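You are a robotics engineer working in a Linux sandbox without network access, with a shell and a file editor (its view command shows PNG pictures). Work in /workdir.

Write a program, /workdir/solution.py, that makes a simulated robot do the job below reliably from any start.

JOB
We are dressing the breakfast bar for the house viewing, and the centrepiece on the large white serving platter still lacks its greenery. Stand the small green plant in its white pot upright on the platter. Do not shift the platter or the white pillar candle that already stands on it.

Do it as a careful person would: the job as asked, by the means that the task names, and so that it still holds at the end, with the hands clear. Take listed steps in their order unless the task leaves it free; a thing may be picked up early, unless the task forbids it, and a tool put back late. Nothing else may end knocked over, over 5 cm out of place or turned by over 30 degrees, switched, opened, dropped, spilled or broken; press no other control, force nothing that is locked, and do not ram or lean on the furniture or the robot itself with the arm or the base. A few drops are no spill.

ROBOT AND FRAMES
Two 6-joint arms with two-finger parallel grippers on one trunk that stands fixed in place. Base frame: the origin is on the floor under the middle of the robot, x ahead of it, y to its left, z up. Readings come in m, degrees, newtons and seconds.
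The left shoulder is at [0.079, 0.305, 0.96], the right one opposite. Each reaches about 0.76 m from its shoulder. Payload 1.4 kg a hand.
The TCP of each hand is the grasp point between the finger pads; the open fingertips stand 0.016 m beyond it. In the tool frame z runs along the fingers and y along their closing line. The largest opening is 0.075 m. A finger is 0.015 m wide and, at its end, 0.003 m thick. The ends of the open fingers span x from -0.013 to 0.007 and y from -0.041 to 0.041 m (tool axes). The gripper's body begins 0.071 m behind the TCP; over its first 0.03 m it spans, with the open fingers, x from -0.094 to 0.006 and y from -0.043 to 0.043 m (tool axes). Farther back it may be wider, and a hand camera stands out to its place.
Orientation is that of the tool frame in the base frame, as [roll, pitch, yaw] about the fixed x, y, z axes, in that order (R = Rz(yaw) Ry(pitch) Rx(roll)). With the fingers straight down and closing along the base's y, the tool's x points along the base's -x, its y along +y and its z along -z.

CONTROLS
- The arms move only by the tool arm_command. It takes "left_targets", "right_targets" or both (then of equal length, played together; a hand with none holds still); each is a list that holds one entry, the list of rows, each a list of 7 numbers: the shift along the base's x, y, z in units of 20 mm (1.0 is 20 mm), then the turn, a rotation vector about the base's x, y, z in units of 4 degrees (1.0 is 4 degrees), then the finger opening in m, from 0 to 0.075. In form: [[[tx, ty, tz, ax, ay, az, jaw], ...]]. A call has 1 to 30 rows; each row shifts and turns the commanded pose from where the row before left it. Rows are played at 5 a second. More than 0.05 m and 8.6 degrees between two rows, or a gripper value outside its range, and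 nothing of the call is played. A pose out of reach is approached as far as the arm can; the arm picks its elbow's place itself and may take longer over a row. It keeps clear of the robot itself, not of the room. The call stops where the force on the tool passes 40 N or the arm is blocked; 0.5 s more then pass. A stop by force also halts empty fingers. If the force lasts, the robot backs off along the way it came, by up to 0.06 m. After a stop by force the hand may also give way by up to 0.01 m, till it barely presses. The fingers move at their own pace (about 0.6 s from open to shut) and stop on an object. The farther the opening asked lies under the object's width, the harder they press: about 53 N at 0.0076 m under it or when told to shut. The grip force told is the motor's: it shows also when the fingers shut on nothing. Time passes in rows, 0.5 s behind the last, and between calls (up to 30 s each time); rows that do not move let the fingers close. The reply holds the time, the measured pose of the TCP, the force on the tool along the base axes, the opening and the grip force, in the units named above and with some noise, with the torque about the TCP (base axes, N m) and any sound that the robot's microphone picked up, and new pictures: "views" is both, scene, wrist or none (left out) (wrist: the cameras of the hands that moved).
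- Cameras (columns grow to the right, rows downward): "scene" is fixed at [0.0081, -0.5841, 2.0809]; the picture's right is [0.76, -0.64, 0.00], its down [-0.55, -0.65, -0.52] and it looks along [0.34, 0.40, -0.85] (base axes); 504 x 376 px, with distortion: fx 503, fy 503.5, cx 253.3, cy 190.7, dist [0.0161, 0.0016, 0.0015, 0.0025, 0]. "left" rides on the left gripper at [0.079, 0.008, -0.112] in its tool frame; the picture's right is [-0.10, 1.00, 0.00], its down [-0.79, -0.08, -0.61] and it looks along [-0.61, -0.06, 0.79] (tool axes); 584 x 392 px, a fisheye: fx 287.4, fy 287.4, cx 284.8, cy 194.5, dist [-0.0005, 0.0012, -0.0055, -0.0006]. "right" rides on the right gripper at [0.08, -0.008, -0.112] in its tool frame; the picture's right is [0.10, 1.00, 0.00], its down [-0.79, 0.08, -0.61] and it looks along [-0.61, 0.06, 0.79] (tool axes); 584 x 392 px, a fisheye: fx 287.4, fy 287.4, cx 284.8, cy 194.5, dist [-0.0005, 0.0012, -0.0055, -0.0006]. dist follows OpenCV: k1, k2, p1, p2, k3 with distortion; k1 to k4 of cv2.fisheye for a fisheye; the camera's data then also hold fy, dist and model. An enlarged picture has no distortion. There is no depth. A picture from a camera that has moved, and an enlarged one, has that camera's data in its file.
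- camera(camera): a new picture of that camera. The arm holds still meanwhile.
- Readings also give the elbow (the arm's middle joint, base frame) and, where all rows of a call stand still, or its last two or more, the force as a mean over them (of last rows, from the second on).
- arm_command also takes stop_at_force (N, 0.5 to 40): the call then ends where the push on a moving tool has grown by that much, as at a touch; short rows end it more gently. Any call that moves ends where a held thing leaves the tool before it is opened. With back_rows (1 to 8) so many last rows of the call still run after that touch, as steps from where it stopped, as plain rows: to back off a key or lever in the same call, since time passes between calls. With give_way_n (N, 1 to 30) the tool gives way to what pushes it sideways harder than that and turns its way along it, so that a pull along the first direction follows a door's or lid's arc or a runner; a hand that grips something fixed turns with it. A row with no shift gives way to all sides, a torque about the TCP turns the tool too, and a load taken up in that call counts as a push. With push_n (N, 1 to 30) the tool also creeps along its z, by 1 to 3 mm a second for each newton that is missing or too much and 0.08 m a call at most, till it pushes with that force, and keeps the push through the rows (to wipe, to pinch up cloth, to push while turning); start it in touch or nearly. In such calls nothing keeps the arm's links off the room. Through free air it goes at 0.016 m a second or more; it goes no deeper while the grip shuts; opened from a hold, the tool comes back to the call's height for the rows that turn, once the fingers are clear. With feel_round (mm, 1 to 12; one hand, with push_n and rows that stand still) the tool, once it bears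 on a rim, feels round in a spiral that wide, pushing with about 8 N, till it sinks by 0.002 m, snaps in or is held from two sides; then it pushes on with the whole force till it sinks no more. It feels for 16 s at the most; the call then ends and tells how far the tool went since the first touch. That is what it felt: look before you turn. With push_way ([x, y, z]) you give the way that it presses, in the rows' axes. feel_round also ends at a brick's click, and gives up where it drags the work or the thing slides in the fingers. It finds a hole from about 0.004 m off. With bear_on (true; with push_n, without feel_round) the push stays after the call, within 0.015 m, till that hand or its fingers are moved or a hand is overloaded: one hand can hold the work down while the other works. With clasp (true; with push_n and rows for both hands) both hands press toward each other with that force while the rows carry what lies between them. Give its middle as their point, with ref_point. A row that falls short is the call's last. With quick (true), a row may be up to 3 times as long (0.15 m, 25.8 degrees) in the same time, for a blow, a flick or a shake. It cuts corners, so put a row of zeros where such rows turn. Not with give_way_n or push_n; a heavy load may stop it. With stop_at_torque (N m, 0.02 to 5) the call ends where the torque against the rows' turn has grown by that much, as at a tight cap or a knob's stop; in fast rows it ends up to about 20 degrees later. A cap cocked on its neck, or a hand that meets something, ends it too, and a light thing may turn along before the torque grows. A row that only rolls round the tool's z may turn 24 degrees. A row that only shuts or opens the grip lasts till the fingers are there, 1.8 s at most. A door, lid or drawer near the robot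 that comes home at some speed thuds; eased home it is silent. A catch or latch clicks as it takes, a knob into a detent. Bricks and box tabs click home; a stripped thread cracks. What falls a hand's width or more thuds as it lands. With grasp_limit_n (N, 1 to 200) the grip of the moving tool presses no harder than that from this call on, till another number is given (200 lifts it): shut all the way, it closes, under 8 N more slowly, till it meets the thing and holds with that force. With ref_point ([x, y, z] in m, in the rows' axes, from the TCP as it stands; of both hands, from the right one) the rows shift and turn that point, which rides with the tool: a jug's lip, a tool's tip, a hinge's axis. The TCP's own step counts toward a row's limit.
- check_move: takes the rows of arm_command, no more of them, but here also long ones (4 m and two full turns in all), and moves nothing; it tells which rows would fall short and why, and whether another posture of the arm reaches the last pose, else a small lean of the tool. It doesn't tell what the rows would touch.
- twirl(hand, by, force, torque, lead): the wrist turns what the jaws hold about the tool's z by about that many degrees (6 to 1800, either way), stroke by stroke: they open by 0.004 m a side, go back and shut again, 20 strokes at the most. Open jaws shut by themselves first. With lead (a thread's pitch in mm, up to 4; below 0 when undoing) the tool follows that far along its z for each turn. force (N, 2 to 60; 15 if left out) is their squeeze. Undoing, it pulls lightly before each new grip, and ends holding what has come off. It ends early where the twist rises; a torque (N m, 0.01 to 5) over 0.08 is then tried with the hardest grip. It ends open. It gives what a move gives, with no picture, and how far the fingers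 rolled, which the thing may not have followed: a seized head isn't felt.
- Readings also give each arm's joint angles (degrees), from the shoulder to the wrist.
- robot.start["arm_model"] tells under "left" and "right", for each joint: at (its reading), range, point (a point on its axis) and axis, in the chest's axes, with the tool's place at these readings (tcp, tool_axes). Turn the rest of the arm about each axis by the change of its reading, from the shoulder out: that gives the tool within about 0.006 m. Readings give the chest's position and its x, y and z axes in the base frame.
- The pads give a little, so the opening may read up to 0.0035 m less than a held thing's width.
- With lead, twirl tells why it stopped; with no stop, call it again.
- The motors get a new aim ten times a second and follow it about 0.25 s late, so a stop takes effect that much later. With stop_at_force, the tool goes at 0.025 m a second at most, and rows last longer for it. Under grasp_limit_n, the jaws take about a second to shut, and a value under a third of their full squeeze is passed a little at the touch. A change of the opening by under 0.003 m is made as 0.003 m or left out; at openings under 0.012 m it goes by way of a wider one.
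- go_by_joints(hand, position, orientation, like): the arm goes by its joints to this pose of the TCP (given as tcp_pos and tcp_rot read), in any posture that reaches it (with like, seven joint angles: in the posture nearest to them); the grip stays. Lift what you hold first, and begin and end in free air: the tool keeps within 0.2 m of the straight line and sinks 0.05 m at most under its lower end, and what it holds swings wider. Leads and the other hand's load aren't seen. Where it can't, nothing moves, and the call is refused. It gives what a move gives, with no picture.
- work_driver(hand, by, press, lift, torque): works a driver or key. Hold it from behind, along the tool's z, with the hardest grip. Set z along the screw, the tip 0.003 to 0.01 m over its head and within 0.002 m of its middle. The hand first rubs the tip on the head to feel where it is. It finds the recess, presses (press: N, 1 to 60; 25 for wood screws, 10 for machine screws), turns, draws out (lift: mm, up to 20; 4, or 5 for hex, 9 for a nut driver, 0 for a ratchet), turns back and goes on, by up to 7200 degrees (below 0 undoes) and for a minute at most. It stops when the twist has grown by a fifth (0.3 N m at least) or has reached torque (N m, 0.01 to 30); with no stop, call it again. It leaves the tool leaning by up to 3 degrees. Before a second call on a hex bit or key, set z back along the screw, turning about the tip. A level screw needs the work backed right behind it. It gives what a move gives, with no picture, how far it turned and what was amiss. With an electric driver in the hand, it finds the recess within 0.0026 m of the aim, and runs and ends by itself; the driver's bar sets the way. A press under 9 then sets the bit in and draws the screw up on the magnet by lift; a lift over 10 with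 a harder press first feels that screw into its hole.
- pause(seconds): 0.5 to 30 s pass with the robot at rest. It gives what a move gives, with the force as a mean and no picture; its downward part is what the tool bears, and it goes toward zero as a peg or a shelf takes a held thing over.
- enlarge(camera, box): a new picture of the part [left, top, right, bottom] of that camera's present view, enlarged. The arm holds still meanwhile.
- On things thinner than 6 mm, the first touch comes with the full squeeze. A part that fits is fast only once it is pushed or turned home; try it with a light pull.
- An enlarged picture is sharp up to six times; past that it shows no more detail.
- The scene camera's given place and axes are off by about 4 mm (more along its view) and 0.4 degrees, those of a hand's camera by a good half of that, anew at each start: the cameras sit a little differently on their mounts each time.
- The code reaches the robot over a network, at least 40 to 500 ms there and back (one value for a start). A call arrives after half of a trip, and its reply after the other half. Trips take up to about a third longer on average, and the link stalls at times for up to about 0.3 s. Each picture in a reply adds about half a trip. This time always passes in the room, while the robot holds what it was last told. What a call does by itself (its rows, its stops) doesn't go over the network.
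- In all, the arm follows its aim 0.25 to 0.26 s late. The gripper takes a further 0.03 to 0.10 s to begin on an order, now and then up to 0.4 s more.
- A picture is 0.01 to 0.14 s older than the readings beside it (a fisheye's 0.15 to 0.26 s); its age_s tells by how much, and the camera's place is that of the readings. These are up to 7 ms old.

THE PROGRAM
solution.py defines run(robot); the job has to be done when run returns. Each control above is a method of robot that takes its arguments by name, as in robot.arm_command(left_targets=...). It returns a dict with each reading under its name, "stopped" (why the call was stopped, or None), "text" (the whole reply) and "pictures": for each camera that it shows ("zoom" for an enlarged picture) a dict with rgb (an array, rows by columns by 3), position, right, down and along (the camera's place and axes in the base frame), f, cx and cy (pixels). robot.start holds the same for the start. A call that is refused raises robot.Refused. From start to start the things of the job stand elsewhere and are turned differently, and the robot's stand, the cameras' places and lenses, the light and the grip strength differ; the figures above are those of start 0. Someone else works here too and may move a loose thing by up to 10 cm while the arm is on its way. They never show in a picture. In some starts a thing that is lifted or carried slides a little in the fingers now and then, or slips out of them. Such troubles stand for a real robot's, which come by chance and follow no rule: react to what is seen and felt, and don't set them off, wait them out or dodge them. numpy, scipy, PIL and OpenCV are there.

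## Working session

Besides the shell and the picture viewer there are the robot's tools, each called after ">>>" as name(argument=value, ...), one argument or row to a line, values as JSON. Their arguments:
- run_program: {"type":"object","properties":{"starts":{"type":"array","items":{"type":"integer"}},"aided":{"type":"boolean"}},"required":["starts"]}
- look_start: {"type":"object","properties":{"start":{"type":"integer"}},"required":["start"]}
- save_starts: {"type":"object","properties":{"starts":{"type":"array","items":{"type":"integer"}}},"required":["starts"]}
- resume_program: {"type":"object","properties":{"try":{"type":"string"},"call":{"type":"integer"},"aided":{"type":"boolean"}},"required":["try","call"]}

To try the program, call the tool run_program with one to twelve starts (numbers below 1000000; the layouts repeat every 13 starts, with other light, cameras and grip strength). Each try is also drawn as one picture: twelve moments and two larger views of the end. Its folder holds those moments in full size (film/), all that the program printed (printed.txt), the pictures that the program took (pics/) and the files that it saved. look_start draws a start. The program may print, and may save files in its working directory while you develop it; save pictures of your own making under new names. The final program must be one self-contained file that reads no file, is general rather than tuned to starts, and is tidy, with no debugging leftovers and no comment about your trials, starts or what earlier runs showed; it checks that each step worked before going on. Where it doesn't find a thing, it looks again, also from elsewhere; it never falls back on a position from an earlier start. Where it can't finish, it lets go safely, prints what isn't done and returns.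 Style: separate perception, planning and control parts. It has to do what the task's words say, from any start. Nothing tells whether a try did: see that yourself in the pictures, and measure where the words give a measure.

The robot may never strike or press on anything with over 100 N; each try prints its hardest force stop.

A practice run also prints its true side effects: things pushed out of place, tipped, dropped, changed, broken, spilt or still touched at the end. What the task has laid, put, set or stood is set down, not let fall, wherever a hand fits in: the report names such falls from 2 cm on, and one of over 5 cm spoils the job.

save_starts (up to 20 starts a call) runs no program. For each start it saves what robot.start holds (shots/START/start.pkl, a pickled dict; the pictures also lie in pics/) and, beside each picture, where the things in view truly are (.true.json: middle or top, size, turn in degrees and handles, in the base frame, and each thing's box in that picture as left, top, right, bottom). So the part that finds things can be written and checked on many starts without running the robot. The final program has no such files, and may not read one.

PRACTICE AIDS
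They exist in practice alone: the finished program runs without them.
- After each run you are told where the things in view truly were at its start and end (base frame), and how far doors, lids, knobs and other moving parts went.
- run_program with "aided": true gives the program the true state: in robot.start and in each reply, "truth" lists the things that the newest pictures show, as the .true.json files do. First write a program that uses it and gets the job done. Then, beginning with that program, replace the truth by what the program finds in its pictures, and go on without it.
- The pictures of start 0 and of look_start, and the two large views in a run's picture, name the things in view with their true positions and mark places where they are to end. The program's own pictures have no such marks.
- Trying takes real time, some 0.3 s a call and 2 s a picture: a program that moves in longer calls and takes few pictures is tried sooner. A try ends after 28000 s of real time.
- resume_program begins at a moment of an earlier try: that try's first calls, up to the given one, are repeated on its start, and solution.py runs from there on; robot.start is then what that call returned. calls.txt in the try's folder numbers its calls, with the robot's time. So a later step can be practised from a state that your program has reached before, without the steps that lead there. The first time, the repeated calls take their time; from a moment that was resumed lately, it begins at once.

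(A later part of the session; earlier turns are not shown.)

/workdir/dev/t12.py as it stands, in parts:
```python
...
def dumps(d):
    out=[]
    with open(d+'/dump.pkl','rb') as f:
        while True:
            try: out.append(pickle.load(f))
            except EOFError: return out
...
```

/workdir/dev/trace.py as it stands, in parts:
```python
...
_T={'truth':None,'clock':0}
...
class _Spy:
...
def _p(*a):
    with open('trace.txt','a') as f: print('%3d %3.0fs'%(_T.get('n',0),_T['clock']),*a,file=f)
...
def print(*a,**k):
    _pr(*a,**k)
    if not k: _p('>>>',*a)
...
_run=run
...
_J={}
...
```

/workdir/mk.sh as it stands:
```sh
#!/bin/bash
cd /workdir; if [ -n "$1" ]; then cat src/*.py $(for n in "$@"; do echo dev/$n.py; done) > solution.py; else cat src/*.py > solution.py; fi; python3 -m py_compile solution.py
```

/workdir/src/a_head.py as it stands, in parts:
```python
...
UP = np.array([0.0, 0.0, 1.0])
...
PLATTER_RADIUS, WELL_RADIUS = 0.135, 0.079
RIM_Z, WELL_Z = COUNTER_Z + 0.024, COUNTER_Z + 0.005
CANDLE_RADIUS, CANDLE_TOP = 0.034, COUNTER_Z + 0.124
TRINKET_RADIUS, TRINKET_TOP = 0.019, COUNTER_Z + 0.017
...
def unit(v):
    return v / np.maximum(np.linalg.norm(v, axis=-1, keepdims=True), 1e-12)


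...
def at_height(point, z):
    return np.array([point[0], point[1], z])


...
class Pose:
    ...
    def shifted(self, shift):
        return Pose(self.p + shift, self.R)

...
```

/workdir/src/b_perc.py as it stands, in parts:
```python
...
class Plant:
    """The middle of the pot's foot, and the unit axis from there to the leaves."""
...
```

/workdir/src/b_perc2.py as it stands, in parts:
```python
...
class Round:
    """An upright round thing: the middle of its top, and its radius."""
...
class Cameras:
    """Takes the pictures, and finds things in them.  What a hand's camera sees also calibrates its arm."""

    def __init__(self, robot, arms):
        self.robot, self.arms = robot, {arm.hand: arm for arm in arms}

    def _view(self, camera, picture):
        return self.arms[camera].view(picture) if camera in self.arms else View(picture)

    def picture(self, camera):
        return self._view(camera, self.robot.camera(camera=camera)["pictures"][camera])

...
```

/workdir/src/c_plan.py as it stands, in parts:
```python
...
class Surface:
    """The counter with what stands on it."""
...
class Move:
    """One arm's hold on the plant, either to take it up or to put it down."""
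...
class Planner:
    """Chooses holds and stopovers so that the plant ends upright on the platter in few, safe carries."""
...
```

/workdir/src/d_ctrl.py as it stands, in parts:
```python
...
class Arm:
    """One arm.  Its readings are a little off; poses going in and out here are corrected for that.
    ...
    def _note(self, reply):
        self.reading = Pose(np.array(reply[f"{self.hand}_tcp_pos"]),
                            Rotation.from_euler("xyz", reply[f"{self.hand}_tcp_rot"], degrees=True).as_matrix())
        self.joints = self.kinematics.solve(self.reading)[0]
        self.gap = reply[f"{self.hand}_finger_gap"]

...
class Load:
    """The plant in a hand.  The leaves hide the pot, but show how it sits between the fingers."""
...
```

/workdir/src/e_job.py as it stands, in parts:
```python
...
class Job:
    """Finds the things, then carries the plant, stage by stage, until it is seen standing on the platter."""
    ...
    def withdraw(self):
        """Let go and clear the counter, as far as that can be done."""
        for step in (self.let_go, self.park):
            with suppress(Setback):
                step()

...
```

>>> run_program(
  starts=[3017,3013,3014],
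  aided=true,
)

```text
start 3017: the program ran to its end; ended at 96 s after 56 calls; force stops 0; side effects: none; picture: runs/074_start3017/film.png
truly, at the start (base frame, m): small pot plant middle [0.669, 0.183, 0.955], turned -171.0 degrees; serving platter middle [0.57, -0.07, 0.912], turned -90.0 degrees; pillar candle middle [0.57, -0.118, 0.964], turned -90.0 degrees; coaster middle [0.66, 0.41, 0.903], turned -90.0 degrees; tealight middle [0.66, 0.29, 0.908], turned -90.0 degrees; bar cupboard right door middle [0.388, 0.294, 0.492], turned to 0.0 degrees (shut 0.0, open 92.0)
truly, at the end (base frame, m): small pot plant middle [0.545, -0.026, 0.96], turned 153.0 degrees; serving platter middle [0.57, -0.07, 0.912], turned -90.0 degrees; pillar candle middle [0.57, -0.118, 0.964], turned -90.0 degrees
truly, parts that move: bar cupboard right door turns from 0 (shut) to 92 (open) degrees: 0 at the start, 0 to 0 on the way, 0 at the end
Done: the plant stands on the platter.

start 3013: the program ran to its end; ended at 122 s after 60 calls; force stops 0; side effects: none; picture: runs/074_start3013/film.png
truly, at the start (base frame, m): small pot plant middle [0.433, 0.135, 0.955], turned 95.0 degrees; serving platter middle [0.57, -0.12, 0.912], turned -90.0 degrees; pillar candle middle [0.57, -0.168, 0.964], turned -90.0 degrees; coaster middle [0.66, 0.36, 0.903], turned -90.0 degrees; tealight middle [0.66, 0.24, 0.908], turned -90.0 degrees; bar cupboard right door middle [0.388, 0.244, 0.492], turned to 0.0 degrees (shut 0.0, open 92.0); teaspoon middle [0.715, 0.51, 0.907], turned -82.0 degrees
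truly, at the end (base frame, m): small pot plant middle [0.548, -0.063, 0.96], turned 83.0 degrees; serving platter middle [0.57, -0.12, 0.912], turned -90.0 degrees; pillar candle middle [0.57, -0.168, 0.964], turned -90.0 degrees
truly, parts that move: bar cupboard right door turns from 0 (shut) to 92 (open) degrees: 0 at the start, 0 to 0 on the way, 0 at the end
Trying again: the plant is not where it was seen.
Done: the plant stands on the platter.

start 3014: the program ran to its end; ended at 349 s after 169 calls; force stops 0; side effects: none; picture: runs/074_start3014/film.png
truly, at the start (base frame, m): small pot plant middle [0.515, 0.202, 0.955], turned -106.0 degrees; serving platter middle [0.57, -0.17, 0.912], turned -90.0 degrees; pillar candle middle [0.57, -0.218, 0.964], turned -90.0 degrees; coaster middle [0.66, 0.31, 0.903], turned -90.0 degrees; tealight middle [0.66, 0.19, 0.908], turned -90.0 degrees; teaspoon middle [0.715, 0.46, 0.907], turned -82.0 degrees; bar cupboard right door middle [0.388, 0.194, 0.492], turned to 0.0 degrees (shut 0.0, open 92.0)
truly, at the end (base frame, m): small pot plant middle [0.546, -0.115, 0.96], turned 147.0 degrees; serving platter middle [0.57, -0.17, 0.912], turned -90.0 degrees; pillar candle middle [0.57, -0.218, 0.964], turned -90.0 degrees
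truly, parts that move: bar cupboard right door turns from 0 (shut) to 92 (open) degrees: 0 at the start, 0 to 0 on the way, 0 at the end
Trying again: stopped in row 9 (right hand): the held thing left the tool; the commanded pose is now the measured one.
Done: the plant stands on the platter.
```

```bash
cd /workdir; cat > dev/short.py <<'E'
_st=Arm.settle
def _short(a,pose,*x):
    if not _T.get('shorted'):
        _T['shorted']=1
        d=(0.012,0.015,0.018)[int(abs(_J['j'].surface.platter.top[0])*1e5)%3]
        fwd=unit(at_height(pose.R[:,2],0.0)); _p('SHORTEN',d)
        pose=pose.shifted(-d*fwd)
    return _st(a,pose,*x)
Arm.settle=_short
E
./mk.sh trace short; grep -vE "learn|sight_platter|sight_candle" runs/074_start3014/trace.txt | sed -n '16,78p' | cut -c1-175; grep -E "sight_plant|pick|settle|set_jaw|sight_crown" runs/074_start3017/trace.txt | head -14 | cut -c1-150
```

```text
 22  42s sight_crown [-6.  -9.6  1.4] w0.87 h0.87 | true 510 143 z18 yaw -116 tilt 3
 22  42s update gap 48.6 dz 0.0 tilt 6
 22  42s put [lean 39 h 38 s 8] room 15 estz 17 l lean 42 h 40 s 6 hd 32 roll 0 slack 18 cost 7.0 (472 43) tilt 0/0
 24  45s sight_crown [-7.2 -9.2  1.4] w0.87 h0.86 | true 489 76 z22 yaw -125 tilt 4
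 24  45s update gap 48.6 dz 0.0 tilt 5
 24  45s put [lean 39 h 38 s 8] room 20 estz 21 l lean 42 h 40 s 6 hd 32 roll 0 slack 18 cost 7.1 (472 43) tilt 0/0
 26  48s sight_crown [-6.2 -7.6  1. ] w0.89 h0.89 | true 476 45 z24 yaw -130 tilt 7
 26  48s update gap 46.7 dz 0.0 tilt 4
 26  48s put [lean 40 h 38 s 8] room 21 estz 22 l lean 43 h 40 s 6 hd 32 roll 0 slack 17 cost 6.6 (472 43) tilt 0/0
 29  51s sight_crown [-6.3 -7.6  1. ] w0.89 h0.90 | true 475 45 z1 yaw -130 tilt 5
 29  51s update gap 46.7 dz 0.0 tilt 3
 29  51s release  | true 475 45 z1 yaw -130 tilt 5 lag -1.2 F [ 0. -1.  0.]
 30  53s set_jaw gap 53.6
 32  58s set_jaw gap 74.9
 37  73s sight_plant 0.58 0.95 n32 (483 55) tilt 0/102 | true 479 47 z0 yaw -131 tilt 0
 37  73s pick r lean 43 h 40 s 4 hd -24 roll 0 slack 14 cost 7.8 (483 55) tilt 0/102
 37  73s pick r lean 43 h 40 s 4 hd -24 roll 0 slack 14 cost 7.8 (483 55) tilt 0/102
 41  89s sight_plant 0.57 0.55 n1 (482 54) tilt 0/-126 | true 479 47 z0 yaw -131 tilt 0
 41  89s pick r lean 43 h 40 s 4 hd -24 roll -0 slack 15 cost 6.6 (482 54) tilt 0/-126
 44  92s sight_plant 0.60 0.76 n1 (482 54) tilt 0/-82 | true 479 47 z0 yaw -131 tilt 0
 44  92s pick r lean 43 h 40 s 4 hd -24 roll -0 slack 16 cost 6.5 (482 54) tilt 0/-82
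 46  97s sight_crown [-10.9  -4.1  -0. ] w0.84 h0.86 | true 479 47 z0 yaw -131 tilt 0
 48 100s settle miss [-0.  -0.8  1. ] 0.1 F [-2. -2.  1.]
 49 102s set_jaw gap 52.4
 50 102s sight_crown [-5.7 -0.9  0. ] w0.82 h0.89 | true 484 50 z0 yaw -132 tilt 0
 50 102s __init__ firm True
 50 102s put [lean 41 h 38 s 6] room -1 estz -0 r lean 47 h 43 s 1 hd -44 roll 0 slack 17 cost 3.0 (552 -119) tilt 0/0
 52 105s sight_crown [-6.2 -1.3  0.1] w0.78 h0.82 | true 485 49 z9 yaw -132 tilt 9
 52 105s update gap 53.2 dz 0.0 tilt 10
 52 105s put [lean 34 h 38 s 5] room 13 estz 15 r lean 43 h 47 s -1 hd -43 roll 4 slack 10 cost 9.8 (552 -119) tilt 0/0
 55 109s sight_crown [ 9.5 -8.6 -0.6] w0.61 h0.37 | true 525 -32 z25 yaw -132 tilt 53
 55 109s update gap 54.7 dz 0.0 tilt 59
 55 109s put [lean -16 h 35 s -0] room 34 estz 35 r lean -16 h 37 s -0 hd -8 roll -27 slack 18 cost 32.0 (475 39) tilt 83/-60
 57 114s sight_crown [ 7.8 -9.6 -3.8] w0.63 h0.37 | true 497 5 z14 yaw -142 tilt 67
 57 114s update gap 54.7 dz 0.0 tilt 72
 57 114s put [lean -16 h 35 s -0] room 15 estz 26 r lean -16 h 37 s -0 hd -9 roll -27 slack 18 cost 29.6 (475 39) tilt 83/-60
 59 118s sight_crown [ 6.8 -9.3 -6.2] w0.61 h0.37 | true 473 39 z6 yaw -152 tilt 79
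 59 118s update gap 54.7 dz 0.0 tilt 83
 59 118s put [lean -17 h 35 s -0] room 22 estz 18 r lean -17 h 37 s -0 hd -9 roll -27 slack 17 cost 29.5 (475 39) tilt 83/-60
 62 124s sight_crown [ 6.4 -9.3 -5.2] w0.62 h0.38 | true 475 38 z-16 yaw -151 tilt 73
 62 124s update gap 54.7 dz 0.0 tilt 77
 62 124s release  | true 475 38 z-16 yaw -151 tilt 73 lag 16.3 F [1. 3. 4.]
 63 126s set_jaw gap 61.6
 65 131s set_jaw gap 74.5
 70 146s sight_plant 0.90 0.91 n32 (494 48) tilt 75/-55 | true 482 35 z-21 yaw -147 tilt 74
 70 146s pick r lean 37 h 42 s 4 hd 89 roll -22 slack 11 cost 11.3 (494 48) tilt 75/-55
 70 146s pick r lean 37 h 42 s 4 hd 89 roll -22 slack 11 cost 11.3 (494 48) tilt 75/-55
 74 161s sight_plant 0.72 0.85 n5 (494 44) tilt 73/-57 | true 482 35 z-21 yaw -147 tilt 74
 74 161s pick r lean 40 h 40 s 4 hd 90 roll -21 slack 12 cost 9.4 (494 44) tilt 73/-57
 76 168s sight_crown [-7.  -3.1  3.9] w0.77 h0.80 | true 482 35 z-21 yaw -147 tilt 74
 78 171s settle miss [ 0.3 -1.4  1.3] 0.6 F [-6. -5. -1.]
 79 173s set_jaw gap 53.2
 80 173s sight_crown [ 0.1 -0.5 -1.3] w0.81 h0.79 | true 496 41 z-20 yaw -143 tilt 76
 80 173s __init__ firm True
 80 173s put [lean 35 h 41 s 4] room -12 estz -21 r lean 44 h 47 s -3 hd -43 roll 4 slack 10 cost 7.3 (552 -119) tilt 0/0
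 82 176s sight_crown [-3.8 -1.1  5.8] w0.84 h0.81 | true 494 38 z1 yaw -144 tilt 76
 82 176s update gap 53.2 dz 0.0 tilt 75
 82 176s put [lean 36 h 41 s 4] room 11 estz 1 r lean 45 h 47 s -3 hd -44 roll 4 slack 10 cost 6.6 (552 -119) tilt 0/0
 83 180s FAIL aim [519.8   8.3 985.4] q [  37.7   40.6   54.1   59.7   88.  -100.2] got [519.8   8.3 985.4] q [  37.7   40.6   54.1   59.7   88.  -100.2] F [7.0, 5.5, 5.3] sto
 83 180s >>> Trying again: stopped in row 9 (right hand): the held thing left the tool; the commanded pose is now the measured one.
 83 180s release  | true 494 38 z1 yaw -144 tilt 76 lag 0.0 F [7. 6. 5.]
 84 182s set_jaw gap 74.9
 86 186s set_jaw gap 74.9
  6   6s sight_plant 0.54 0.95 n32 (682 176) tilt 0/-17 | true 677 184 z0 yaw -171 tilt 0
  7   6s pick l lean 52 h 39 s 4 hd -51 roll -14 slack 2 cost 23.4 (682 176) tilt 0/-17
  7   6s pick l lean 52 h 39 s 4 hd -51 roll -14 slack 2 cost 23.4 (682 176) tilt 0/-17
 11  23s sight_plant 0.49 0.79 n1 (681 177) tilt 0/-38 | true 677 184 z0 yaw -171 tilt 0
 11  23s pick l lean 52 h 39 s 4 hd -51 roll -14 slack 3 cost 21.9 (681 177) tilt 0/-38
 14  26s sight_plant 0.49 0.97 n1 (681 177) tilt 0/-50 | true 677 184 z0 yaw -171 tilt 0
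 14  26s pick l lean 52 h 39 s 4 hd -51 roll -14 slack 4 cost 21.7 (681 177) tilt 0/-50
 16  30s sight_crown [-16.1   2.2   0. ] w0.84 h0.88 | true 677 184 z0 yaw -171 tilt 0
 19  34s settle miss [ 2.7 -0.8  6. ] 1.5 F [-4.  0. -1.]
 20  36s set_jaw gap 52.2
 21  36s sight_crown [ 0.3 -7.8 -0.7] w0.84 h0.86 | true 677 171 z2 yaw -179 tilt 13
 23  38s sight_crown [-5.3  5.3  0.8] w0.88 h0.90 | true 673 172 z8 yaw -179 tilt 14
 25  39s sight_crown [-5.1  5.   0.7] w0.88 h0.90 | true 671 172 z19 yaw -179 tilt 14
 27  42s sight_crown [-4.5  6.   0.6] w0.88 h0.90 | true 637 98 z28 yaw 173 tilt 10
```

>>> run_program(
  starts=[287,288,289,290,291,292,300,299],
  aided=true,
)

```text
start 287: the program ran to its end; ended at 106 s after 56 calls; force stops 0; side effects: none; picture: runs/075_start287/film.png
truly, at the start (base frame, m): small pot plant middle [0.669, 0.183, 0.955], turned -171.0 degrees; serving platter middle [0.57, -0.07, 0.912], turned -90.0 degrees; pillar candle middle [0.57, -0.118, 0.964], turned -90.0 degrees; coaster middle [0.66, 0.41, 0.903], turned -90.0 degrees; tealight middle [0.66, 0.29, 0.908], turned -90.0 degrees; bar cupboard right door middle [0.388, 0.294, 0.492], turned to 0.0 degrees (shut 0.0, open 92.0)
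truly, at the end (base frame, m): small pot plant middle [0.538, -0.029, 0.96], turned 164.0 degrees; serving platter middle [0.57, -0.07, 0.912], turned -90.0 degrees; pillar candle middle [0.57, -0.118, 0.964], turned -90.0 degrees
truly, parts that move: bar cupboard right door turns from 0 (shut) to 92 (open) degrees: 0 at the start, 0 to 0 on the way, 0 at the end
Done: the plant stands on the platter.

start 288: the program ran to its end; ended at 132 s after 67 calls; force stops 0; side effects: none; picture: runs/075_start288/film.png
truly, at the start (base frame, m): small pot plant middle [0.42, 0.138, 0.955], turned -64.0 degrees; serving platter middle [0.52, -0.12, 0.912], turned -90.0 degrees; pillar candle middle [0.52, -0.168, 0.964], turned -90.0 degrees; tealight middle [0.61, 0.24, 0.908], turned -90.0 degrees; coaster middle [0.61, 0.36, 0.903], turned -90.0 degrees; teaspoon middle [0.665, 0.51, 0.907], turned -82.0 degrees
truly, at the end (base frame, m): small pot plant middle [0.496, -0.083, 0.96], turned -92.0 degrees; serving platter middle [0.52, -0.12, 0.912], turned -90.0 degrees; pillar candle middle [0.52, -0.168, 0.964], turned -90.0 degrees; coaster middle [0.61, 0.36, 0.903], turned -90.0 degrees; tealight middle [0.61, 0.24, 0.908], turned -90.0 degrees; teaspoon middle [0.665, 0.51, 0.907], turned -82.0 degrees
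Trying again: stopped in row 1 (left hand): the held thing left the tool; the commanded pose is now the measured one.
Done: the plant stands on the platter.

start 289: the program ran to its end; ended at 142 s after 73 calls; force stops 0; side effects: none; picture: runs/075_start289/film.png
truly, at the start (base frame, m): small pot plant middle [0.443, 0.053, 0.955], turned -173.0 degrees; serving platter middle [0.57, -0.22, 0.912], turned -90.0 degrees; pillar candle middle [0.57, -0.268, 0.964], turned -90.0 degrees; coaster middle [0.66, 0.26, 0.903], turned -90.0 degrees; teaspoon middle [0.715, 0.41, 0.907], turned -82.0 degrees; tealight middle [0.66, 0.14, 0.908], turned -90.0 degrees
truly, at the end (base frame, m): small pot plant middle [0.542, -0.159, 0.96], turned 140.0 degrees; serving platter middle [0.57, -0.22, 0.912], turned -90.0 degrees; pillar candle middle [0.57, -0.268, 0.964], turned -90.0 degrees
Done: the plant stands on the platter.

start 290: the program ran to its end; ended at 133 s after 63 calls; force stops 0; side effects: none; picture: runs/075_start290/film.png
truly, at the start (base frame, m): small pot plant middle [0.488, 0.301, 0.955], turned -138.0 degrees; serving platter middle [0.57, -0.07, 0.912], turned -90.0 degrees; pillar candle middle [0.57, -0.118, 0.964], turned -90.0 degrees; coaster middle [0.66, 0.41, 0.903], turned -90.0 degrees; bar cupboard left door middle [0.388, 0.744, 0.492], turned to 0.0 degrees (shut 0.0, open 92.0)
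truly, at the end (base frame, m): small pot plant middle [0.546, -0.029, 0.96], turned -160.0 degrees; serving platter middle [0.57, -0.07, 0.912], turned -90.0 degrees; pillar candle middle [0.57, -0.118, 0.964], turned -90.0 degrees
truly, parts that move: bar cupboard left door turns from 0 (shut) to 92 (open) degrees: 0 at the start, 0 to 0 on the way, 0 at the end
Trying again: the plant is not where it was seen.
Done: the plant stands on the platter.

start 291: the program ran to its end; ended at 206 s after 106 calls; force stops 0; side effects: none; picture: runs/075_start291/film.png
truly, at the start (base frame, m): small pot plant middle [0.479, 0.115, 0.955], turned 0.0 degrees; serving platter middle [0.57, -0.17, 0.912], turned -90.0 degrees; pillar candle middle [0.57, -0.218, 0.964], turned -90.0 degrees; coaster middle [0.66, 0.31, 0.903], turned -90.0 degrees; tealight middle [0.66, 0.19, 0.908], turned -90.0 degrees; teaspoon middle [0.715, 0.46, 0.907], turned -82.0 degrees; bar cupboard right door middle [0.388, 0.194, 0.492], turned to 0.0 degrees (shut 0.0, open 92.0)
truly, at the end (base frame, m): small pot plant middle [0.556, -0.125, 0.96], turned -27.0 degrees; serving platter middle [0.57, -0.17, 0.912], turned -90.0 degrees; pillar candle middle [0.57, -0.218, 0.964], turned -90.0 degrees
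truly, parts that move: bar cupboard right door turns from 0 (shut) to 92 (open) degrees: 0 at the start, 0 to 0 on the way, 0 at the end
Trying again: stopped in row 8 (right hand): the held thing left the tool; the commanded pose is now the measured one.
Done: the plant stands on the platter.

start 292: the program ran to its end; ended at 331 s after 145 calls; force stops 0; side effects: none; picture: runs/075_start292/film.png
truly, at the start (base frame, m): small pot plant middle [0.548, 0.048, 0.955], turned 170.0 degrees; serving platter middle [0.52, -0.22, 0.912], turned -90.0 degrees; pillar candle middle [0.52, -0.268, 0.964], turned -90.0 degrees; coaster middle [0.61, 0.26, 0.903], turned -90.0 degrees; tealight middle [0.61, 0.14, 0.908], turned -90.0 degrees; teaspoon middle [0.665, 0.41, 0.907], turned -82.0 degrees
truly, at the end (base frame, m): small pot plant middle [0.496, -0.168, 0.96], turned 108.0 degrees; serving platter middle [0.52, -0.22, 0.912], turned -90.0 degrees; pillar candle middle [0.52, -0.27, 0.964], turned -91.0 degrees; coaster middle [0.61, 0.26, 0.903], turned -90.0 degrees; tealight middle [0.601, 0.141, 0.908], turned -91.0 degrees
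Trying again: the plant is not where it was seen.
Trying again: stopped in row 8 (right hand): the held thing left the tool; the commanded pose is now the measured one.
Trying again: stopped in row 6 (right hand): the held thing left the tool; the commanded pose is now the measured one.
Done: the plant stands on the platter.

start 300: the program ran to its end; ended at 98 s after 54 calls; force stops 0; side effects: none; picture: runs/075_start300/film.png
truly, at the start (base frame, m): small pot plant middle [0.669, 0.183, 0.955], turned -171.0 degrees; serving platter middle [0.57, -0.07, 0.912], turned -90.0 degrees; pillar candle middle [0.57, -0.118, 0.964], turned -90.0 degrees; coaster middle [0.66, 0.41, 0.903], turned -90.0 degrees; tealight middle [0.66, 0.29, 0.908], turned -90.0 degrees; bar cupboard right door middle [0.388, 0.294, 0.492], turned to 0.0 degrees (shut 0.0, open 92.0)
truly, at the end (base frame, m): small pot plant middle [0.543, -0.024, 0.96], turned 167.0 degrees; serving platter middle [0.57, -0.07, 0.912], turned -90.0 degrees; pillar candle middle [0.57, -0.118, 0.964], turned -90.0 degrees
truly, parts that move: bar cupboard right door turns from 0 (shut) to 92 (open) degrees: 0 at the start, 0 to 0 on the way, 0 at the end
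Done: the plant stands on the platter.

start 299: the program ran to its end; ended at 168 s after 84 calls; force stops 0; side effects: none; picture: runs/075_start299/film.png
truly, at the start (base frame, m): small pot plant middle [0.641, 0.074, 0.955], turned 164.0 degrees; serving platter middle [0.57, -0.17, 0.912], turned -90.0 degrees; pillar candle middle [0.57, -0.218, 0.964], turned -90.0 degrees; coaster middle [0.66, 0.31, 0.903], turned -90.0 degrees; tealight middle [0.66, 0.19, 0.908], turned -90.0 degrees; teaspoon middle [0.715, 0.46, 0.907], turned -82.0 degrees; bar cupboard right door middle [0.388, 0.194, 0.492], turned to 0.0 degrees (shut 0.0, open 92.0)
truly, at the end (base frame, m): small pot plant middle [0.546, -0.132, 0.96], turned -120.0 degrees; serving platter middle [0.57, -0.17, 0.912], turned -90.0 degrees; pillar candle middle [0.57, -0.218, 0.964], turned -90.0 degrees
truly, parts that move: bar cupboard right door turns from 0 (shut) to 92 (open) degrees: 0 at the start, 0 to 0 on the way, 0 at the end
Trying again: the plant is not where it was seen.
Done: the plant stands on the platter.
```

```bash
cd /workdir; for d in runs/075_start*; do echo == $d; grep -B2 -A5 SHORTEN $d/trace.txt | grep -E "SHORTEN|crown|set_jaw|>>>|firm" | cut -c1-120; grep MOVED $d/trace.txt; done; grep -n -B14 -A3 "MOVED candle" runs/075_start292/trace.txt | grep -vE "learn|sight_pla" | cut -c1-170 | head -30
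```

```text
== runs/075_start287
 16  33s sight_crown [-12.6   4.2   0. ] w0.81 h0.81 | true 677 184 z0 yaw -171 tilt 0
 17  35s SHORTEN 0.018
 20  41s set_jaw gap 48.9
 21  41s sight_crown [-3.   3.5 -0.3] w0.79 h0.83 | true 667 175 z0 yaw -170 tilt 1
 21  41s __init__ firm True
== runs/075_start288
 13  26s sight_crown [ 2.4  1.7 -0. ] w0.80 h0.69 | true 416 145 z0 yaw -64 tilt 0
 14  28s SHORTEN 0.018
 16  33s >>> Trying again: stopped in row 1 (left hand): the held thing left the tool; the commanded pose is now the mea
 17  35s set_jaw gap 74.9
 19  40s set_jaw gap 74.9
== runs/075_start289
 13  33s sight_crown [-9.8  2.2  0. ] w0.84 h0.78 | true 451 54 z0 yaw -173 tilt 0
 14  35s SHORTEN 0.018
 17  40s set_jaw gap 46.9
 18  40s sight_crown [-10.4   4.9  -0. ] w0.84 h0.80 | true 451 52 z0 yaw -172 tilt 0
 18  40s __init__ firm False
== runs/075_start290
 21  55s sight_crown [-5.1  5.6 -0. ] w0.85 h0.72 | true 494 306 z0 yaw -138 tilt 0
 22  57s SHORTEN 0.018
 24  62s set_jaw gap 49.1
 25  62s sight_crown [-7.9  5.4 -0. ] w0.85 h0.72 | true 492 305 z0 yaw -137 tilt 0
 25  62s __init__ firm True
== runs/075_start291
 17  35s sight_crown [-2.1  5.5  0. ] w0.79 h0.69 | true 471 115 z0 yaw 0 tilt 0
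 18  37s SHORTEN 0.012
 21  42s set_jaw gap 51.8
 22  42s sight_crown [-1.5  1.9  0. ] w0.77 h0.81 | true 471 113 z0 yaw 1 tilt 0
 22  42s __init__ firm True
== runs/075_start292
 23  67s sight_crown [-1.3  8.4  1.9] w0.87 h0.77 | true 628 90 z-22 yaw 133 tilt 68
 24  70s SHORTEN 0.015
 27  75s set_jaw gap 54.5
 28  75s sight_crown [-5.2  9.2 -3.5] w0.90 h0.76 | true 625 87 z-22 yaw 141 tilt 68
 28  75s __init__ firm True
 28  75s MOVED tealight [-9.  1.  0.]
 86 210s MOVED candle [ 0. -1.  0.]
113 272s MOVED candle [1. 0. 0.]
115 278s MOVED candle [-1. -1.  0.]
== runs/075_start299
 21  57s sight_crown [ 0.4 -0.3  1.4] w0.81 h0.75 | true 615 147 z-24 yaw -105 tilt 72
 22  59s SHORTEN 0.018
 25  64s set_jaw gap 55.2
 26  64s sight_crown [-1.9  3.4 -3.1] w0.81 h0.84 | true 615 146 z-24 yaw -106 tilt 72
 26  64s __init__ firm True
 11  25s MOVED tealight [-1. 13.  1.]
 18  51s MOVED tealight [ 0.  0. -1.]
== runs/075_start300
 16  31s sight_crown [-12.5  -0.8   0. ] w0.83 h0.83 | true 677 184 z0 yaw -171 tilt 0
 17  33s SHORTEN 0.012
 20  38s set_jaw gap 51.2
 21  38s sight_crown [-6.5  0.4 -1. ] w0.83 h0.87 | true 666 177 z0 yaw -170 tilt 2
 21  38s __init__ firm True
69- 67 158s release  | true 503 -79 z44 yaw 161 tilt 3 lag 0.0 F [5. 4. 0.]
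70- 68 160s set_jaw gap 74.7
71- 70 165s set_jaw gap 74.7
73- 75 181s pick r lean 40 h 28 s 4 hd 98 roll -13 slack 3 cost 29.3 (551 -196) tilt 77/-57
74- 75 181s pick r lean 40 h 28 s 4 hd 98 roll -13 slack 3 cost 29.3 (551 -196) tilt 77/-57
79- 80 196s pick r lean 34 h 34 s 4 hd 92 roll -13 slack 6 cost 27.0 (553 -191) tilt 75/-55
80- 82 203s sight_crown [-5.4  0.8 14.6] w0.83 h0.74 | true 554 -190 z-9 yaw 111 tilt 76
81- 84 208s settle miss [0.6 0.4 0.3] 0.4 F [-3. -1.  0.]
82- 85 210s set_jaw gap 51.7
83: 86 210s MOVED candle [ 0. -1.  0.]
84- 86 210s sight_crown [ 1.1  4.5 14.2] w0.83 h0.84 | true 553 -191 z-9 yaw 111 tilt 76
85- 86 210s __init__ firm True
86- 86 210s put [lean 33 h 34 s 3] room -13 estz -17 r lean 42 h 40 s -2 hd -28 roll 0 slack 17 cost 11.1 (487 31) tilt 0/0
--
99-100 251s pick r lean 37 h 32 s 4 hd 76 roll -23 slack 8 cost 15.2 (564 -190) tilt 75/-65
104-104 256s pick r lean 40 h 34 s 4 hd 81 roll -21 slack 12 cost 14.9 (564 -191) tilt 76/-64
109-108 261s pick r lean 43 h 34 s 4 hd 83 roll -21 slack 12 cost 14.1 (564 -191) tilt 75/-65
110-110 268s sight_crown [-6.1  0.6 11.6] w0.80 h0.74 | true 564 -190 z-10 yaw 144 tilt 77
111-111 270s settle miss [ 1.4 -1.1 -0. ] 0.3 F [-0. -0.  2.]
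112-112 272s set_jaw gap 52.8
113:113 272s MOVED candle [1. 0. 0.]
114-113 272s sight_crown [ 0.7  2.8 10.1] w0.81 h0.80 | true 564 -190 z-10 yaw 144 tilt 77
115-113 272s __init__ firm True
116-113 272s put [lean 40 h 36 s 5] room -19 estz -17 r lean 46 h 41 s 1 hd -52 roll 0 slack 27 cost 3.8 (486 -178) tilt 0/0
117:115 278s MOVED candle [-1. -1.  0.]
118-115 278s sight_crown [-3.4  2.5 13.8] w0.82 h0.80 | true 549 -191 z100 yaw 161 tilt 73
119-115 278s update gap 52.8 dz 0.0 tilt 76
120-115 278s put [lean 41 h 36 s 5] room 99 estz 95 r lean 47 h 41 s 1 hd -52 roll 0 slack 27 cost 3.7 (486 -178) tilt 0/0
```

```bash
cd /workdir; sed -i 's/d=(0.012,0.015,0.018)/d=(-0.006,-0.009,-0.012)/; s/pose=pose.shifted(-d\*fwd)/pose=pose.shifted(-d*fwd+0.003*UP)/' dev/short.py; ./mk.sh trace short
```

```text
(no output)
```

>>> run_program(
  starts=[313,326,339,303,305,307],
  aided=true,
)

```text
start 313: the program ran to its end; ended at 101 s after 58 calls; force stops 0; side effects: none; picture: runs/076_start313/film.png
truly, at the start (base frame, m): small pot plant middle [0.669, 0.183, 0.955], turned -171.0 degrees; serving platter middle [0.57, -0.07, 0.912], turned -90.0 degrees; pillar candle middle [0.57, -0.118, 0.964], turned -90.0 degrees; coaster middle [0.66, 0.41, 0.903], turned -90.0 degrees; tealight middle [0.66, 0.29, 0.908], turned -90.0 degrees; bar cupboard right door middle [0.388, 0.294, 0.492], turned to 0.0 degrees (shut 0.0, open 92.0)
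truly, at the end (base frame, m): small pot plant middle [0.551, -0.034, 0.96], turned 158.0 degrees; serving platter middle [0.57, -0.07, 0.912], turned -90.0 degrees; pillar candle middle [0.57, -0.118, 0.964], turned -90.0 degrees
truly, parts that move: bar cupboard right door turns from 0 (shut) to 92 (open) degrees: 0 at the start, 0 to 0 on the way, 0 at the end
Done: the plant stands on the platter.

start 326: the program ran to its end; ended at 3250 s after 1128 calls; force stops 0; side effects: none; picture: runs/076_start326/film.png
truly, at the start (base frame, m): small pot plant middle [0.669, 0.183, 0.955], turned -171.0 degrees; serving platter middle [0.57, -0.07, 0.912], turned -90.0 degrees; pillar candle middle [0.57, -0.118, 0.964], turned -90.0 degrees; coaster middle [0.66, 0.41, 0.903], turned -90.0 degrees; tealight middle [0.66, 0.29, 0.908], turned -90.0 degrees; bar cupboard right door middle [0.388, 0.294, 0.492], turned to 0.0 degrees (shut 0.0, open 92.0)
truly, at the end (base frame, m): small pot plant middle [0.558, -0.023, 0.96], turned -128.0 degrees; serving platter middle [0.57, -0.071, 0.912], turned -90.0 degrees; pillar candle middle [0.578, -0.12, 0.964], turned -91.0 degrees
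truly, parts that move: bar cupboard right door turns from 0 (shut) to 92 (open) degrees: 0 at the start, 0 to 0 on the way, 0 at the end
Trying again: the plant is not seen standing on the platter.
Trying again: the plant is not where it was seen.
Trying again: the plant is not where it was seen.
Trying again: the plant is not where it was seen.
Trying again: the plant is not where it was seen.
Trying again: the plant is not where it was seen.
Trying again: the plant is not where it was seen.
Trying again: the plant is not where it was seen.
Trying again: the plant is not where it was seen.
Trying again: the plant is not where it was seen.
Trying again: the plant is not where it was seen.
Trying again: the plant is not where it was seen.
Trying again: the plant is not where it was seen.
Trying again: the plant is not where it was seen.
Trying again: the plant is not where it was seen.
Trying again: the plant is not where it was seen.
Trying again: the plant is not where it was seen.
Trying again: the plant is not where it was seen.
Trying again: the plant is not where it was seen.
Trying again: the plant is not where it was seen.
Trying again: the plant is not where it was seen.
Trying again: the plant is not where it was seen.
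Trying again: the plant is not where it was seen.
Trying again: the plant seems to be out of reach.
Trying again: stopped in row 9 (left hand): the held thing left the tool; the commanded pose is now the measured one.
Done: the plant stands on the platter.

start 339: the program ran to its end; ended at 99 s after 56 calls; force stops 0; side effects: none; picture: runs/076_start339/film.png
truly, at the start (base frame, m): small pot plant middle [0.669, 0.183, 0.955], turned -171.0 degrees; serving platter middle [0.57, -0.07, 0.912], turned -90.0 degrees; pillar candle middle [0.57, -0.118, 0.964], turned -90.0 degrees; coaster middle [0.66, 0.41, 0.903], turned -90.0 degrees; tealight middle [0.66, 0.29, 0.908], turned -90.0 degrees; bar cupboard right door middle [0.388, 0.294, 0.492], turned to 0.0 degrees (shut 0.0, open 92.0)
truly, at the end (base frame, m): small pot plant middle [0.547, -0.008, 0.96], turned 160.0 degrees; serving platter middle [0.57, -0.07, 0.912], turned -90.0 degrees; pillar candle middle [0.57, -0.118, 0.964], turned -90.0 degrees
truly, parts that move: bar cupboard right door turns from 0 (shut) to 92 (open) degrees: 0 at the start, 0 to 0 on the way, 0 at the end
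Done: the plant stands on the platter.

start 303: the program ran to its end; ended at 104 s after 53 calls; force stops 0; side effects: none; picture: runs/076_start303/film.png
truly, at the start (base frame, m): small pot plant middle [0.488, 0.301, 0.955], turned -138.0 degrees; serving platter middle [0.57, -0.07, 0.912], turned -90.0 degrees; pillar candle middle [0.57, -0.118, 0.964], turned -90.0 degrees; coaster middle [0.66, 0.41, 0.903], turned -90.0 degrees; bar cupboard left door middle [0.388, 0.744, 0.492], turned to 0.0 degrees (shut 0.0, open 92.0)
truly, at the end (base frame, m): small pot plant middle [0.545, -0.012, 0.96], turned -168.0 degrees; serving platter middle [0.57, -0.07, 0.912], turned -90.0 degrees; pillar candle middle [0.57, -0.118, 0.964], turned -90.0 degrees
truly, parts that move: bar cupboard left door turns from 0 (shut) to 92 (open) degrees: 0 at the start, 0 to 0 on the way, 0 at the end
Done: the plant stands on the platter.

start 305: the program ran to its end; ended at 160 s after 76 calls; force stops 0; side effects: none; picture: runs/076_start305/film.png
truly, at the start (base frame, m): small pot plant middle [0.548, 0.048, 0.955], turned 170.0 degrees; serving platter middle [0.52, -0.22, 0.912], turned -90.0 degrees; pillar candle middle [0.52, -0.268, 0.964], turned -90.0 degrees; coaster middle [0.61, 0.26, 0.903], turned -90.0 degrees; tealight middle [0.61, 0.14, 0.908], turned -90.0 degrees; teaspoon middle [0.665, 0.41, 0.907], turned -82.0 degrees
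truly, at the end (base frame, m): small pot plant middle [0.499, -0.169, 0.96], turned 149.0 degrees; serving platter middle [0.52, -0.22, 0.912], turned -90.0 degrees; pillar candle middle [0.52, -0.268, 0.964], turned -90.0 degrees; coaster middle [0.61, 0.26, 0.903], turned -90.0 degrees; teaspoon middle [0.665, 0.41, 0.907], turned -82.0 degrees; tealight middle [0.61, 0.14, 0.908], turned -90.0 degrees
Done: the plant stands on the platter.

start 307: the program ran to its end; ended at 165 s after 88 calls; force stops 0; side effects: none; picture: runs/076_start307/film.png
truly, at the start (base frame, m): small pot plant middle [0.481, 0.025, 0.955], turned -147.0 degrees; serving platter middle [0.57, -0.22, 0.912], turned -90.0 degrees; pillar candle middle [0.57, -0.268, 0.964], turned -90.0 degrees; coaster middle [0.66, 0.26, 0.903], turned -90.0 degrees; teaspoon middle [0.715, 0.41, 0.907], turned -82.0 degrees; tealight middle [0.66, 0.14, 0.908], turned -90.0 degrees
truly, at the end (base frame, m): small pot plant middle [0.543, -0.17, 0.96], turned -174.0 degrees; serving platter middle [0.572, -0.221, 0.912], turned -90.0 degrees; pillar candle middle [0.572, -0.269, 0.964], turned -90.0 degrees
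Trying again: the plant is not where it was seen.
Done: the plant stands on the platter.
```

```bash
cd /workdir; for d in runs/076_start*; do echo == $d; grep -B2 -A7 SHORTEN $d/trace.txt | grep -E "SHORTEN|crown|set_jaw|>>>|firm" | cut -c1-120; grep MOVED $d/trace.txt; done
```

```text
== runs/076_start303
 13  28s sight_crown [-5.   4.5  0. ] w0.83 h0.70 | true 494 306 z0 yaw -138 tilt 0
 14  30s SHORTEN -0.006
 16  34s set_jaw gap 55.8
 17  34s sight_crown [-3.3 -3.   0. ] w0.82 h0.72 | true 488 302 z3 yaw -137 tilt 9
 17  34s __init__ firm True
 19  36s sight_crown [-6.5  3.4  0.2] w0.84 h0.71 | true 487 302 z22 yaw -138 tilt 10
== runs/076_start305
 16  33s sight_crown [-10.1  -4.1  -0. ] w0.82 h0.79 | true 556 47 z0 yaw 170 tilt 0
 17  36s SHORTEN -0.012
 19  40s set_jaw gap 53.4
 20  40s sight_crown [8.4 4.7 0. ] w0.79 h0.78 | true 572 52 z3 yaw 172 tilt 7
 20  40s __init__ firm True
 22  43s sight_crown [-4.6 -4.2  1.8] w0.85 h0.84 | true 571 52 z18 yaw 171 tilt 6
== runs/076_start307
 13  29s sight_crown [-9.9 -0.6 -0. ] w0.79 h0.80 | true 488 29 z0 yaw -147 tilt 0
 14  31s SHORTEN -0.009
 16  34s set_jaw gap 55.0
 17  34s sight_crown [ 7.8 -3.4  0. ] w0.78 h0.82 | true 500 30 z2 yaw -132 tilt 6
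 17  34s __init__ firm True
 19  36s sight_crown [-6.3  2.6  1.9] w0.84 h0.87 | true 499 30 z18 yaw -132 tilt 6
 56 118s MOVED platter [ 2. -1.  0.]
 56 118s MOVED candle [ 2. -1.  0.]
== runs/076_start313
 16  29s sight_crown [-12.5   0.7   0. ] w0.79 h0.80 | true 677 184 z0 yaw -171 tilt 0
 17  31s SHORTEN -0.006
 20  35s set_jaw gap 54.5
 21  35s sight_crown [-1.7 -8.1 -0.7] w0.77 h0.80 | true 673 172 z0 yaw -170 tilt 0
 21  35s __init__ firm True
 23  38s sight_crown [-6.2  3.  -0.1] w0.80 h0.83 | true 670 170 z10 yaw -170 tilt 1
== runs/076_start326
 16  30s sight_crown [-11.8  -0.2   0. ] w0.80 h0.80 | true 677 184 z0 yaw -171 tilt 0
 17  32s SHORTEN -0.012
 20  37s set_jaw gap 56.4
 21  37s sight_crown [  1.3 -10.9  -0.5] w0.82 h0.84 | true 675 174 z4 yaw -166 tilt 6
 21  37s __init__ firm True
 23  39s sight_crown [-3.7  0.6 -0.2] w0.87 h0.89 | true 673 171 z18 yaw -167 tilt 7
441 1251s MOVED candle [ 1. -1.  0.]
634 1820s MOVED candle [ 2. -1.  0.]
1070 3129s MOVED platter [ 0. -1.  0.]
1070 3129s MOVED candle [5. 0. 0.]
== runs/076_start339
 16  29s sight_crown [-12.5  -0.8   0. ] w0.79 h0.82 | true 677 184 z0 yaw -171 tilt 0
 17  31s SHORTEN -0.012
 20  36s set_jaw gap 55.7
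 21  36s sight_crown [ 0.2 -7.2 -0.4] w0.79 h0.81 | true 676 177 z1 yaw -167 tilt 5
 21  36s __init__ firm True
 23  38s sight_crown [-3.8  2.  -0.1] w0.81 h0.84 | true 673 177 z5 yaw -167 tilt 6
```

```bash
cd /workdir; grep -vE "sight_candle" runs/076_start326/trace.txt | sed -n '18,62p' | cut -c1-175; grep -vE "learn|sight_platter" runs/076_start307/trace.txt | grep -B12 -A6 "MOVED platter" | cut -c1-170
```

```text
 21  37s __init__ firm True
 21  37s put [lean 33 h 52 s -2] room -5 estz -2 l lean 42 h 57 s -11 hd -89 roll -4 slack 4 cost 7.0 (557 -15) tilt 0/0
 23  39s sight_crown [-3.7  0.6 -0.2] w0.87 h0.89 | true 673 171 z18 yaw -167 tilt 7
 23  39s update gap 56.2 dz 0.0 tilt 15
 23  39s put [lean 35 h 52 s -2] room 9 estz 12 l lean 41 h 57 s -8 hd -89 roll -4 slack 5 cost 5.8 (563 -14) tilt 0/0
 25  41s sight_crown [-3.7  0.6 -0.1] w0.87 h0.89 | true 670 171 z17 yaw -167 tilt 7
 25  41s update gap 56.2 dz 0.0 tilt 15
 25  41s put [lean 34 h 52 s -2] room 8 estz 11 l lean 40 h 57 s -8 hd -89 roll -4 slack 5 cost 6.2 (563 -14) tilt 0/0
 27  42s sight_crown [-3.8  0.6 -0.2] w0.87 h0.89 | true 667 170 z25 yaw -167 tilt 7
 27  42s update gap 56.2 dz 0.0 tilt 15
 27  42s put [lean 34 h 52 s -2] room 17 estz 20 l lean 40 h 57 s -8 hd -89 roll -4 slack 5 cost 6.2 (563 -14) tilt 0/0
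 29  46s sight_crown [-3.7  1.1 -0.2] w0.87 h0.89 | true 635 93 z36 yaw -176 tilt 6
 29  46s update gap 56.2 dz 0.0 tilt 14
 29  46s put [lean 34 h 52 s -2] room 28 estz 30 l lean 40 h 57 s -8 hd -89 roll -4 slack 5 cost 6.1 (563 -14) tilt 0/0
 31  48s sight_platter 0.39 0.93 [570.1 -65.5]
 31  48s learn [ 0.5  0.5  0.3  0.1  1.5 -0.1] [1.3 4. ]
 32  48s sight_crown [-3.4  1.9 -0.2] w0.87 h0.88 | true 596 26 z50 yaw 175 tilt 5
 32  48s update gap 56.2 dz 0.7 tilt 13
 32  48s put [lean 34 h 53 s -2] room 20 estz 44 l lean 43 h 55 s -11 hd -89 roll -4 slack 4 cost 6.1 (557 -15) tilt 0/0
 34  52s sight_platter 0.62 0.89 [570.  -65.5]
 34  52s learn [ 0.5  0.4  0.3  0.1  1.4 -0.2] [1.1 3.9]
 35  52s sight_crown [-4.4  0.8 -0.4] w0.89 h0.89 | true 571 -10 z42 yaw 171 tilt 8
 35  52s update gap 55.0 dz 1.6 tilt 11
 35  52s put [lean 35 h 54 s -2] room 17 estz 33 l lean 44 h 56 s -11 hd -89 roll -4 slack 4 cost 5.3 (557 -15) tilt 0/0
 37  54s sight_platter 0.68 0.70 [570.  -65.5]
 37  54s learn [ 0.5  0.4  0.3  0.2  1.4 -0.1] [1.2 4.2]
 38  54s sight_crown [-4.4  1.1 -0.3] w0.89 h0.90 | true 554 -36 z42 yaw 169 tilt 8
 38  54s update gap 55.0 dz 1.7 tilt 11
 38  54s put [lean 35 h 54 s -2] room 25 estz 33 l lean 44 h 56 s -11 hd -89 roll -4 slack 4 cost 5.2 (557 -15) tilt 0/0
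 41  59s sight_crown [-4.1  0.6 -0.2] w0.89 h0.89 | true 554 -38 z10 yaw 168 tilt 7
 41  59s update gap 55.0 dz 1.7 tilt 10
 41  59s release  | true 554 -38 z10 yaw 168 tilt 7 lag -2.7 F [1. 1. 0.]
 42  60s set_jaw gap 62.0
 44  65s set_jaw gap 75.0
 50  91s sight_platter 0.88 0.91 [570.  -65.5]
 50  91s learn [ 0.5 -0.4 -0.3  0.2  0.8 -1.2] [0.7 3.5]
 52  91s sight_crown None | true 524 -61 z-14 yaw 126 tilt 75
 52  91s >>> Trying again: the plant is not seen standing on the platter.
 56 102s sight_plant 0.28 0.57 n32 (483 -88) tilt 85/14 | true 524 -61 z-14 yaw 126 tilt 75
 59 113s sight_platter 0.67 0.86 [570.  -65.5]
 59 113s learn [ 0.5 -0.4 -0.2  0.2  0.8 -1.2] [-0.8  2.9]
 61 113s sight_plant 0.34 0.81 n32 (534 -63) tilt 74/-131 | true 524 -61 z-14 yaw 126 tilt 75
 66 138s sight_platter 0.83 0.89 [570.  -65.5]
 66 138s learn [ 0.2  0.5  0.3  0.6  1.4 -0.5] [8.8 0.5]
 68 138s sight_plant 0.34 0.30 n32 (530 -61) tilt 72/-135 | true 524 -61 z-14 yaw 126 tilt 75
 36  78s sight_plant -0.14 0.00 n1 (504 -14) tilt 0/-120 | true 417 -147 z-20 yaw 147 tilt 76
 36  78s >>> Trying again: the plant is not where it was seen.
 40  92s sight_plant 0.71 0.90 n32 (431 -146) tilt 74/-118 | true 417 -147 z-20 yaw 147 tilt 76
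 40  92s pick r lean 40 h 40 s 4 hd 30 roll -21 slack 55 cost 9.9 (431 -146) tilt 74/-118
 40  92s pick r lean 40 h 40 s 4 hd 30 roll -21 slack 55 cost 9.9 (431 -146) tilt 74/-118
 45 103s sight_plant 0.75 0.80 n5 (432 -145) tilt 74/-117 | true 417 -147 z-20 yaw 147 tilt 76
 45 103s pick r lean 40 h 40 s 4 hd 31 roll -22 slack 54 cost 9.6 (432 -145) tilt 74/-117
 49 107s sight_plant 0.77 0.85 n5 (432 -145) tilt 75/-117 | true 417 -147 z-20 yaw 147 tilt 76
 49 107s pick r lean 40 h 40 s 4 hd 31 roll -22 slack 54 cost 9.4 (432 -145) tilt 75/-117
 51 112s sight_crown [-5.4  4.4  5.3] w0.74 h0.75 | true 417 -147 z-20 yaw 147 tilt 76
 54 116s settle miss [1.9 0.7 2.3] 0.6 F [2. 2. 1.]
 55 118s set_jaw gap 50.3
 56 118s MOVED platter [ 2. -1.  0.]
 56 118s MOVED candle [ 2. -1.  0.]
 56 118s sight_crown [-5.2  1.  -3.1] w0.79 h0.88 | true 416 -159 z-20 yaw 145 tilt 77
 56 118s __init__ firm True
 56 118s put [lean 35 h 40 s 8] room -38 estz -26 r lean 44 h 47 s 1 hd -51 roll 4 slack 15 cost 6.0 (556 -169) tilt 0/0
 58 121s sight_crown [-7.4  3.4  3.8] w0.83 h0.91 | true 412 -166 z33 yaw 147 tilt 83
 58 121s update gap 49.9 dz 0.0 tilt 82
```

>>> save_starts(
  starts=[3017],
)

```text
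shots/3017: start.pkl, pics/000_scene.true.json, pics/000_right.true.json, pics/000_left.true.json
```

```bash
cd /workdir; python3 - <<'E'
import pickle,json,numpy as np
s=pickle.load(open('shots/3017/start.pkl','rb'))
keep={k:v for k,v in s.items() if k not in('pictures','text')}
keep=json.loads(json.dumps(keep,default=lambda a:np.asarray(a).tolist()))
open('dev/mid.py','w').write('_S0='+repr(keep)+'''
_do=Job.do
def _mid(j):
    now=j.arms[0].robot._r.start
    for a in j.arms:
        if a.hand+'_tcp_pos' in now: a._note(now)
        else: a._note(a.robot.pause(seconds=0.5))
        a.aim=a.reading
    a=j.arms[0]; a.jaw=0.0
    j.surface=Surface(Round(np.array([.57,-.07,RIM_Z]),PLATTER_RADIUS),Round(np.array([.57,-.118,CANDLE_TOP]),CANDLE_RADIUS),(Round(np.array([.66,.29,TRINKET_TOP]),TRINKET_RADIUS),))
    j.planner=Planner(j.arms,j.surface)
    pl=Plant(np.array([.677,.18,.9]),UP); j.last_place=pl.middle
    j.engaged=Move(a,a.pose,pl,0.0)
    load=Load(j.engaged,None,j.cameras.picture('left'))
    print('toppled',load.has_toppled,'firm',load.is_firm)
    j.withdraw()
    _do(j)
Job.do=_mid
def run(robot):
    spy=_Spy(robot); spy.start=_S0; _run(spy)
''')
E
./mk.sh trace mid
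```

```text
(no output)
```

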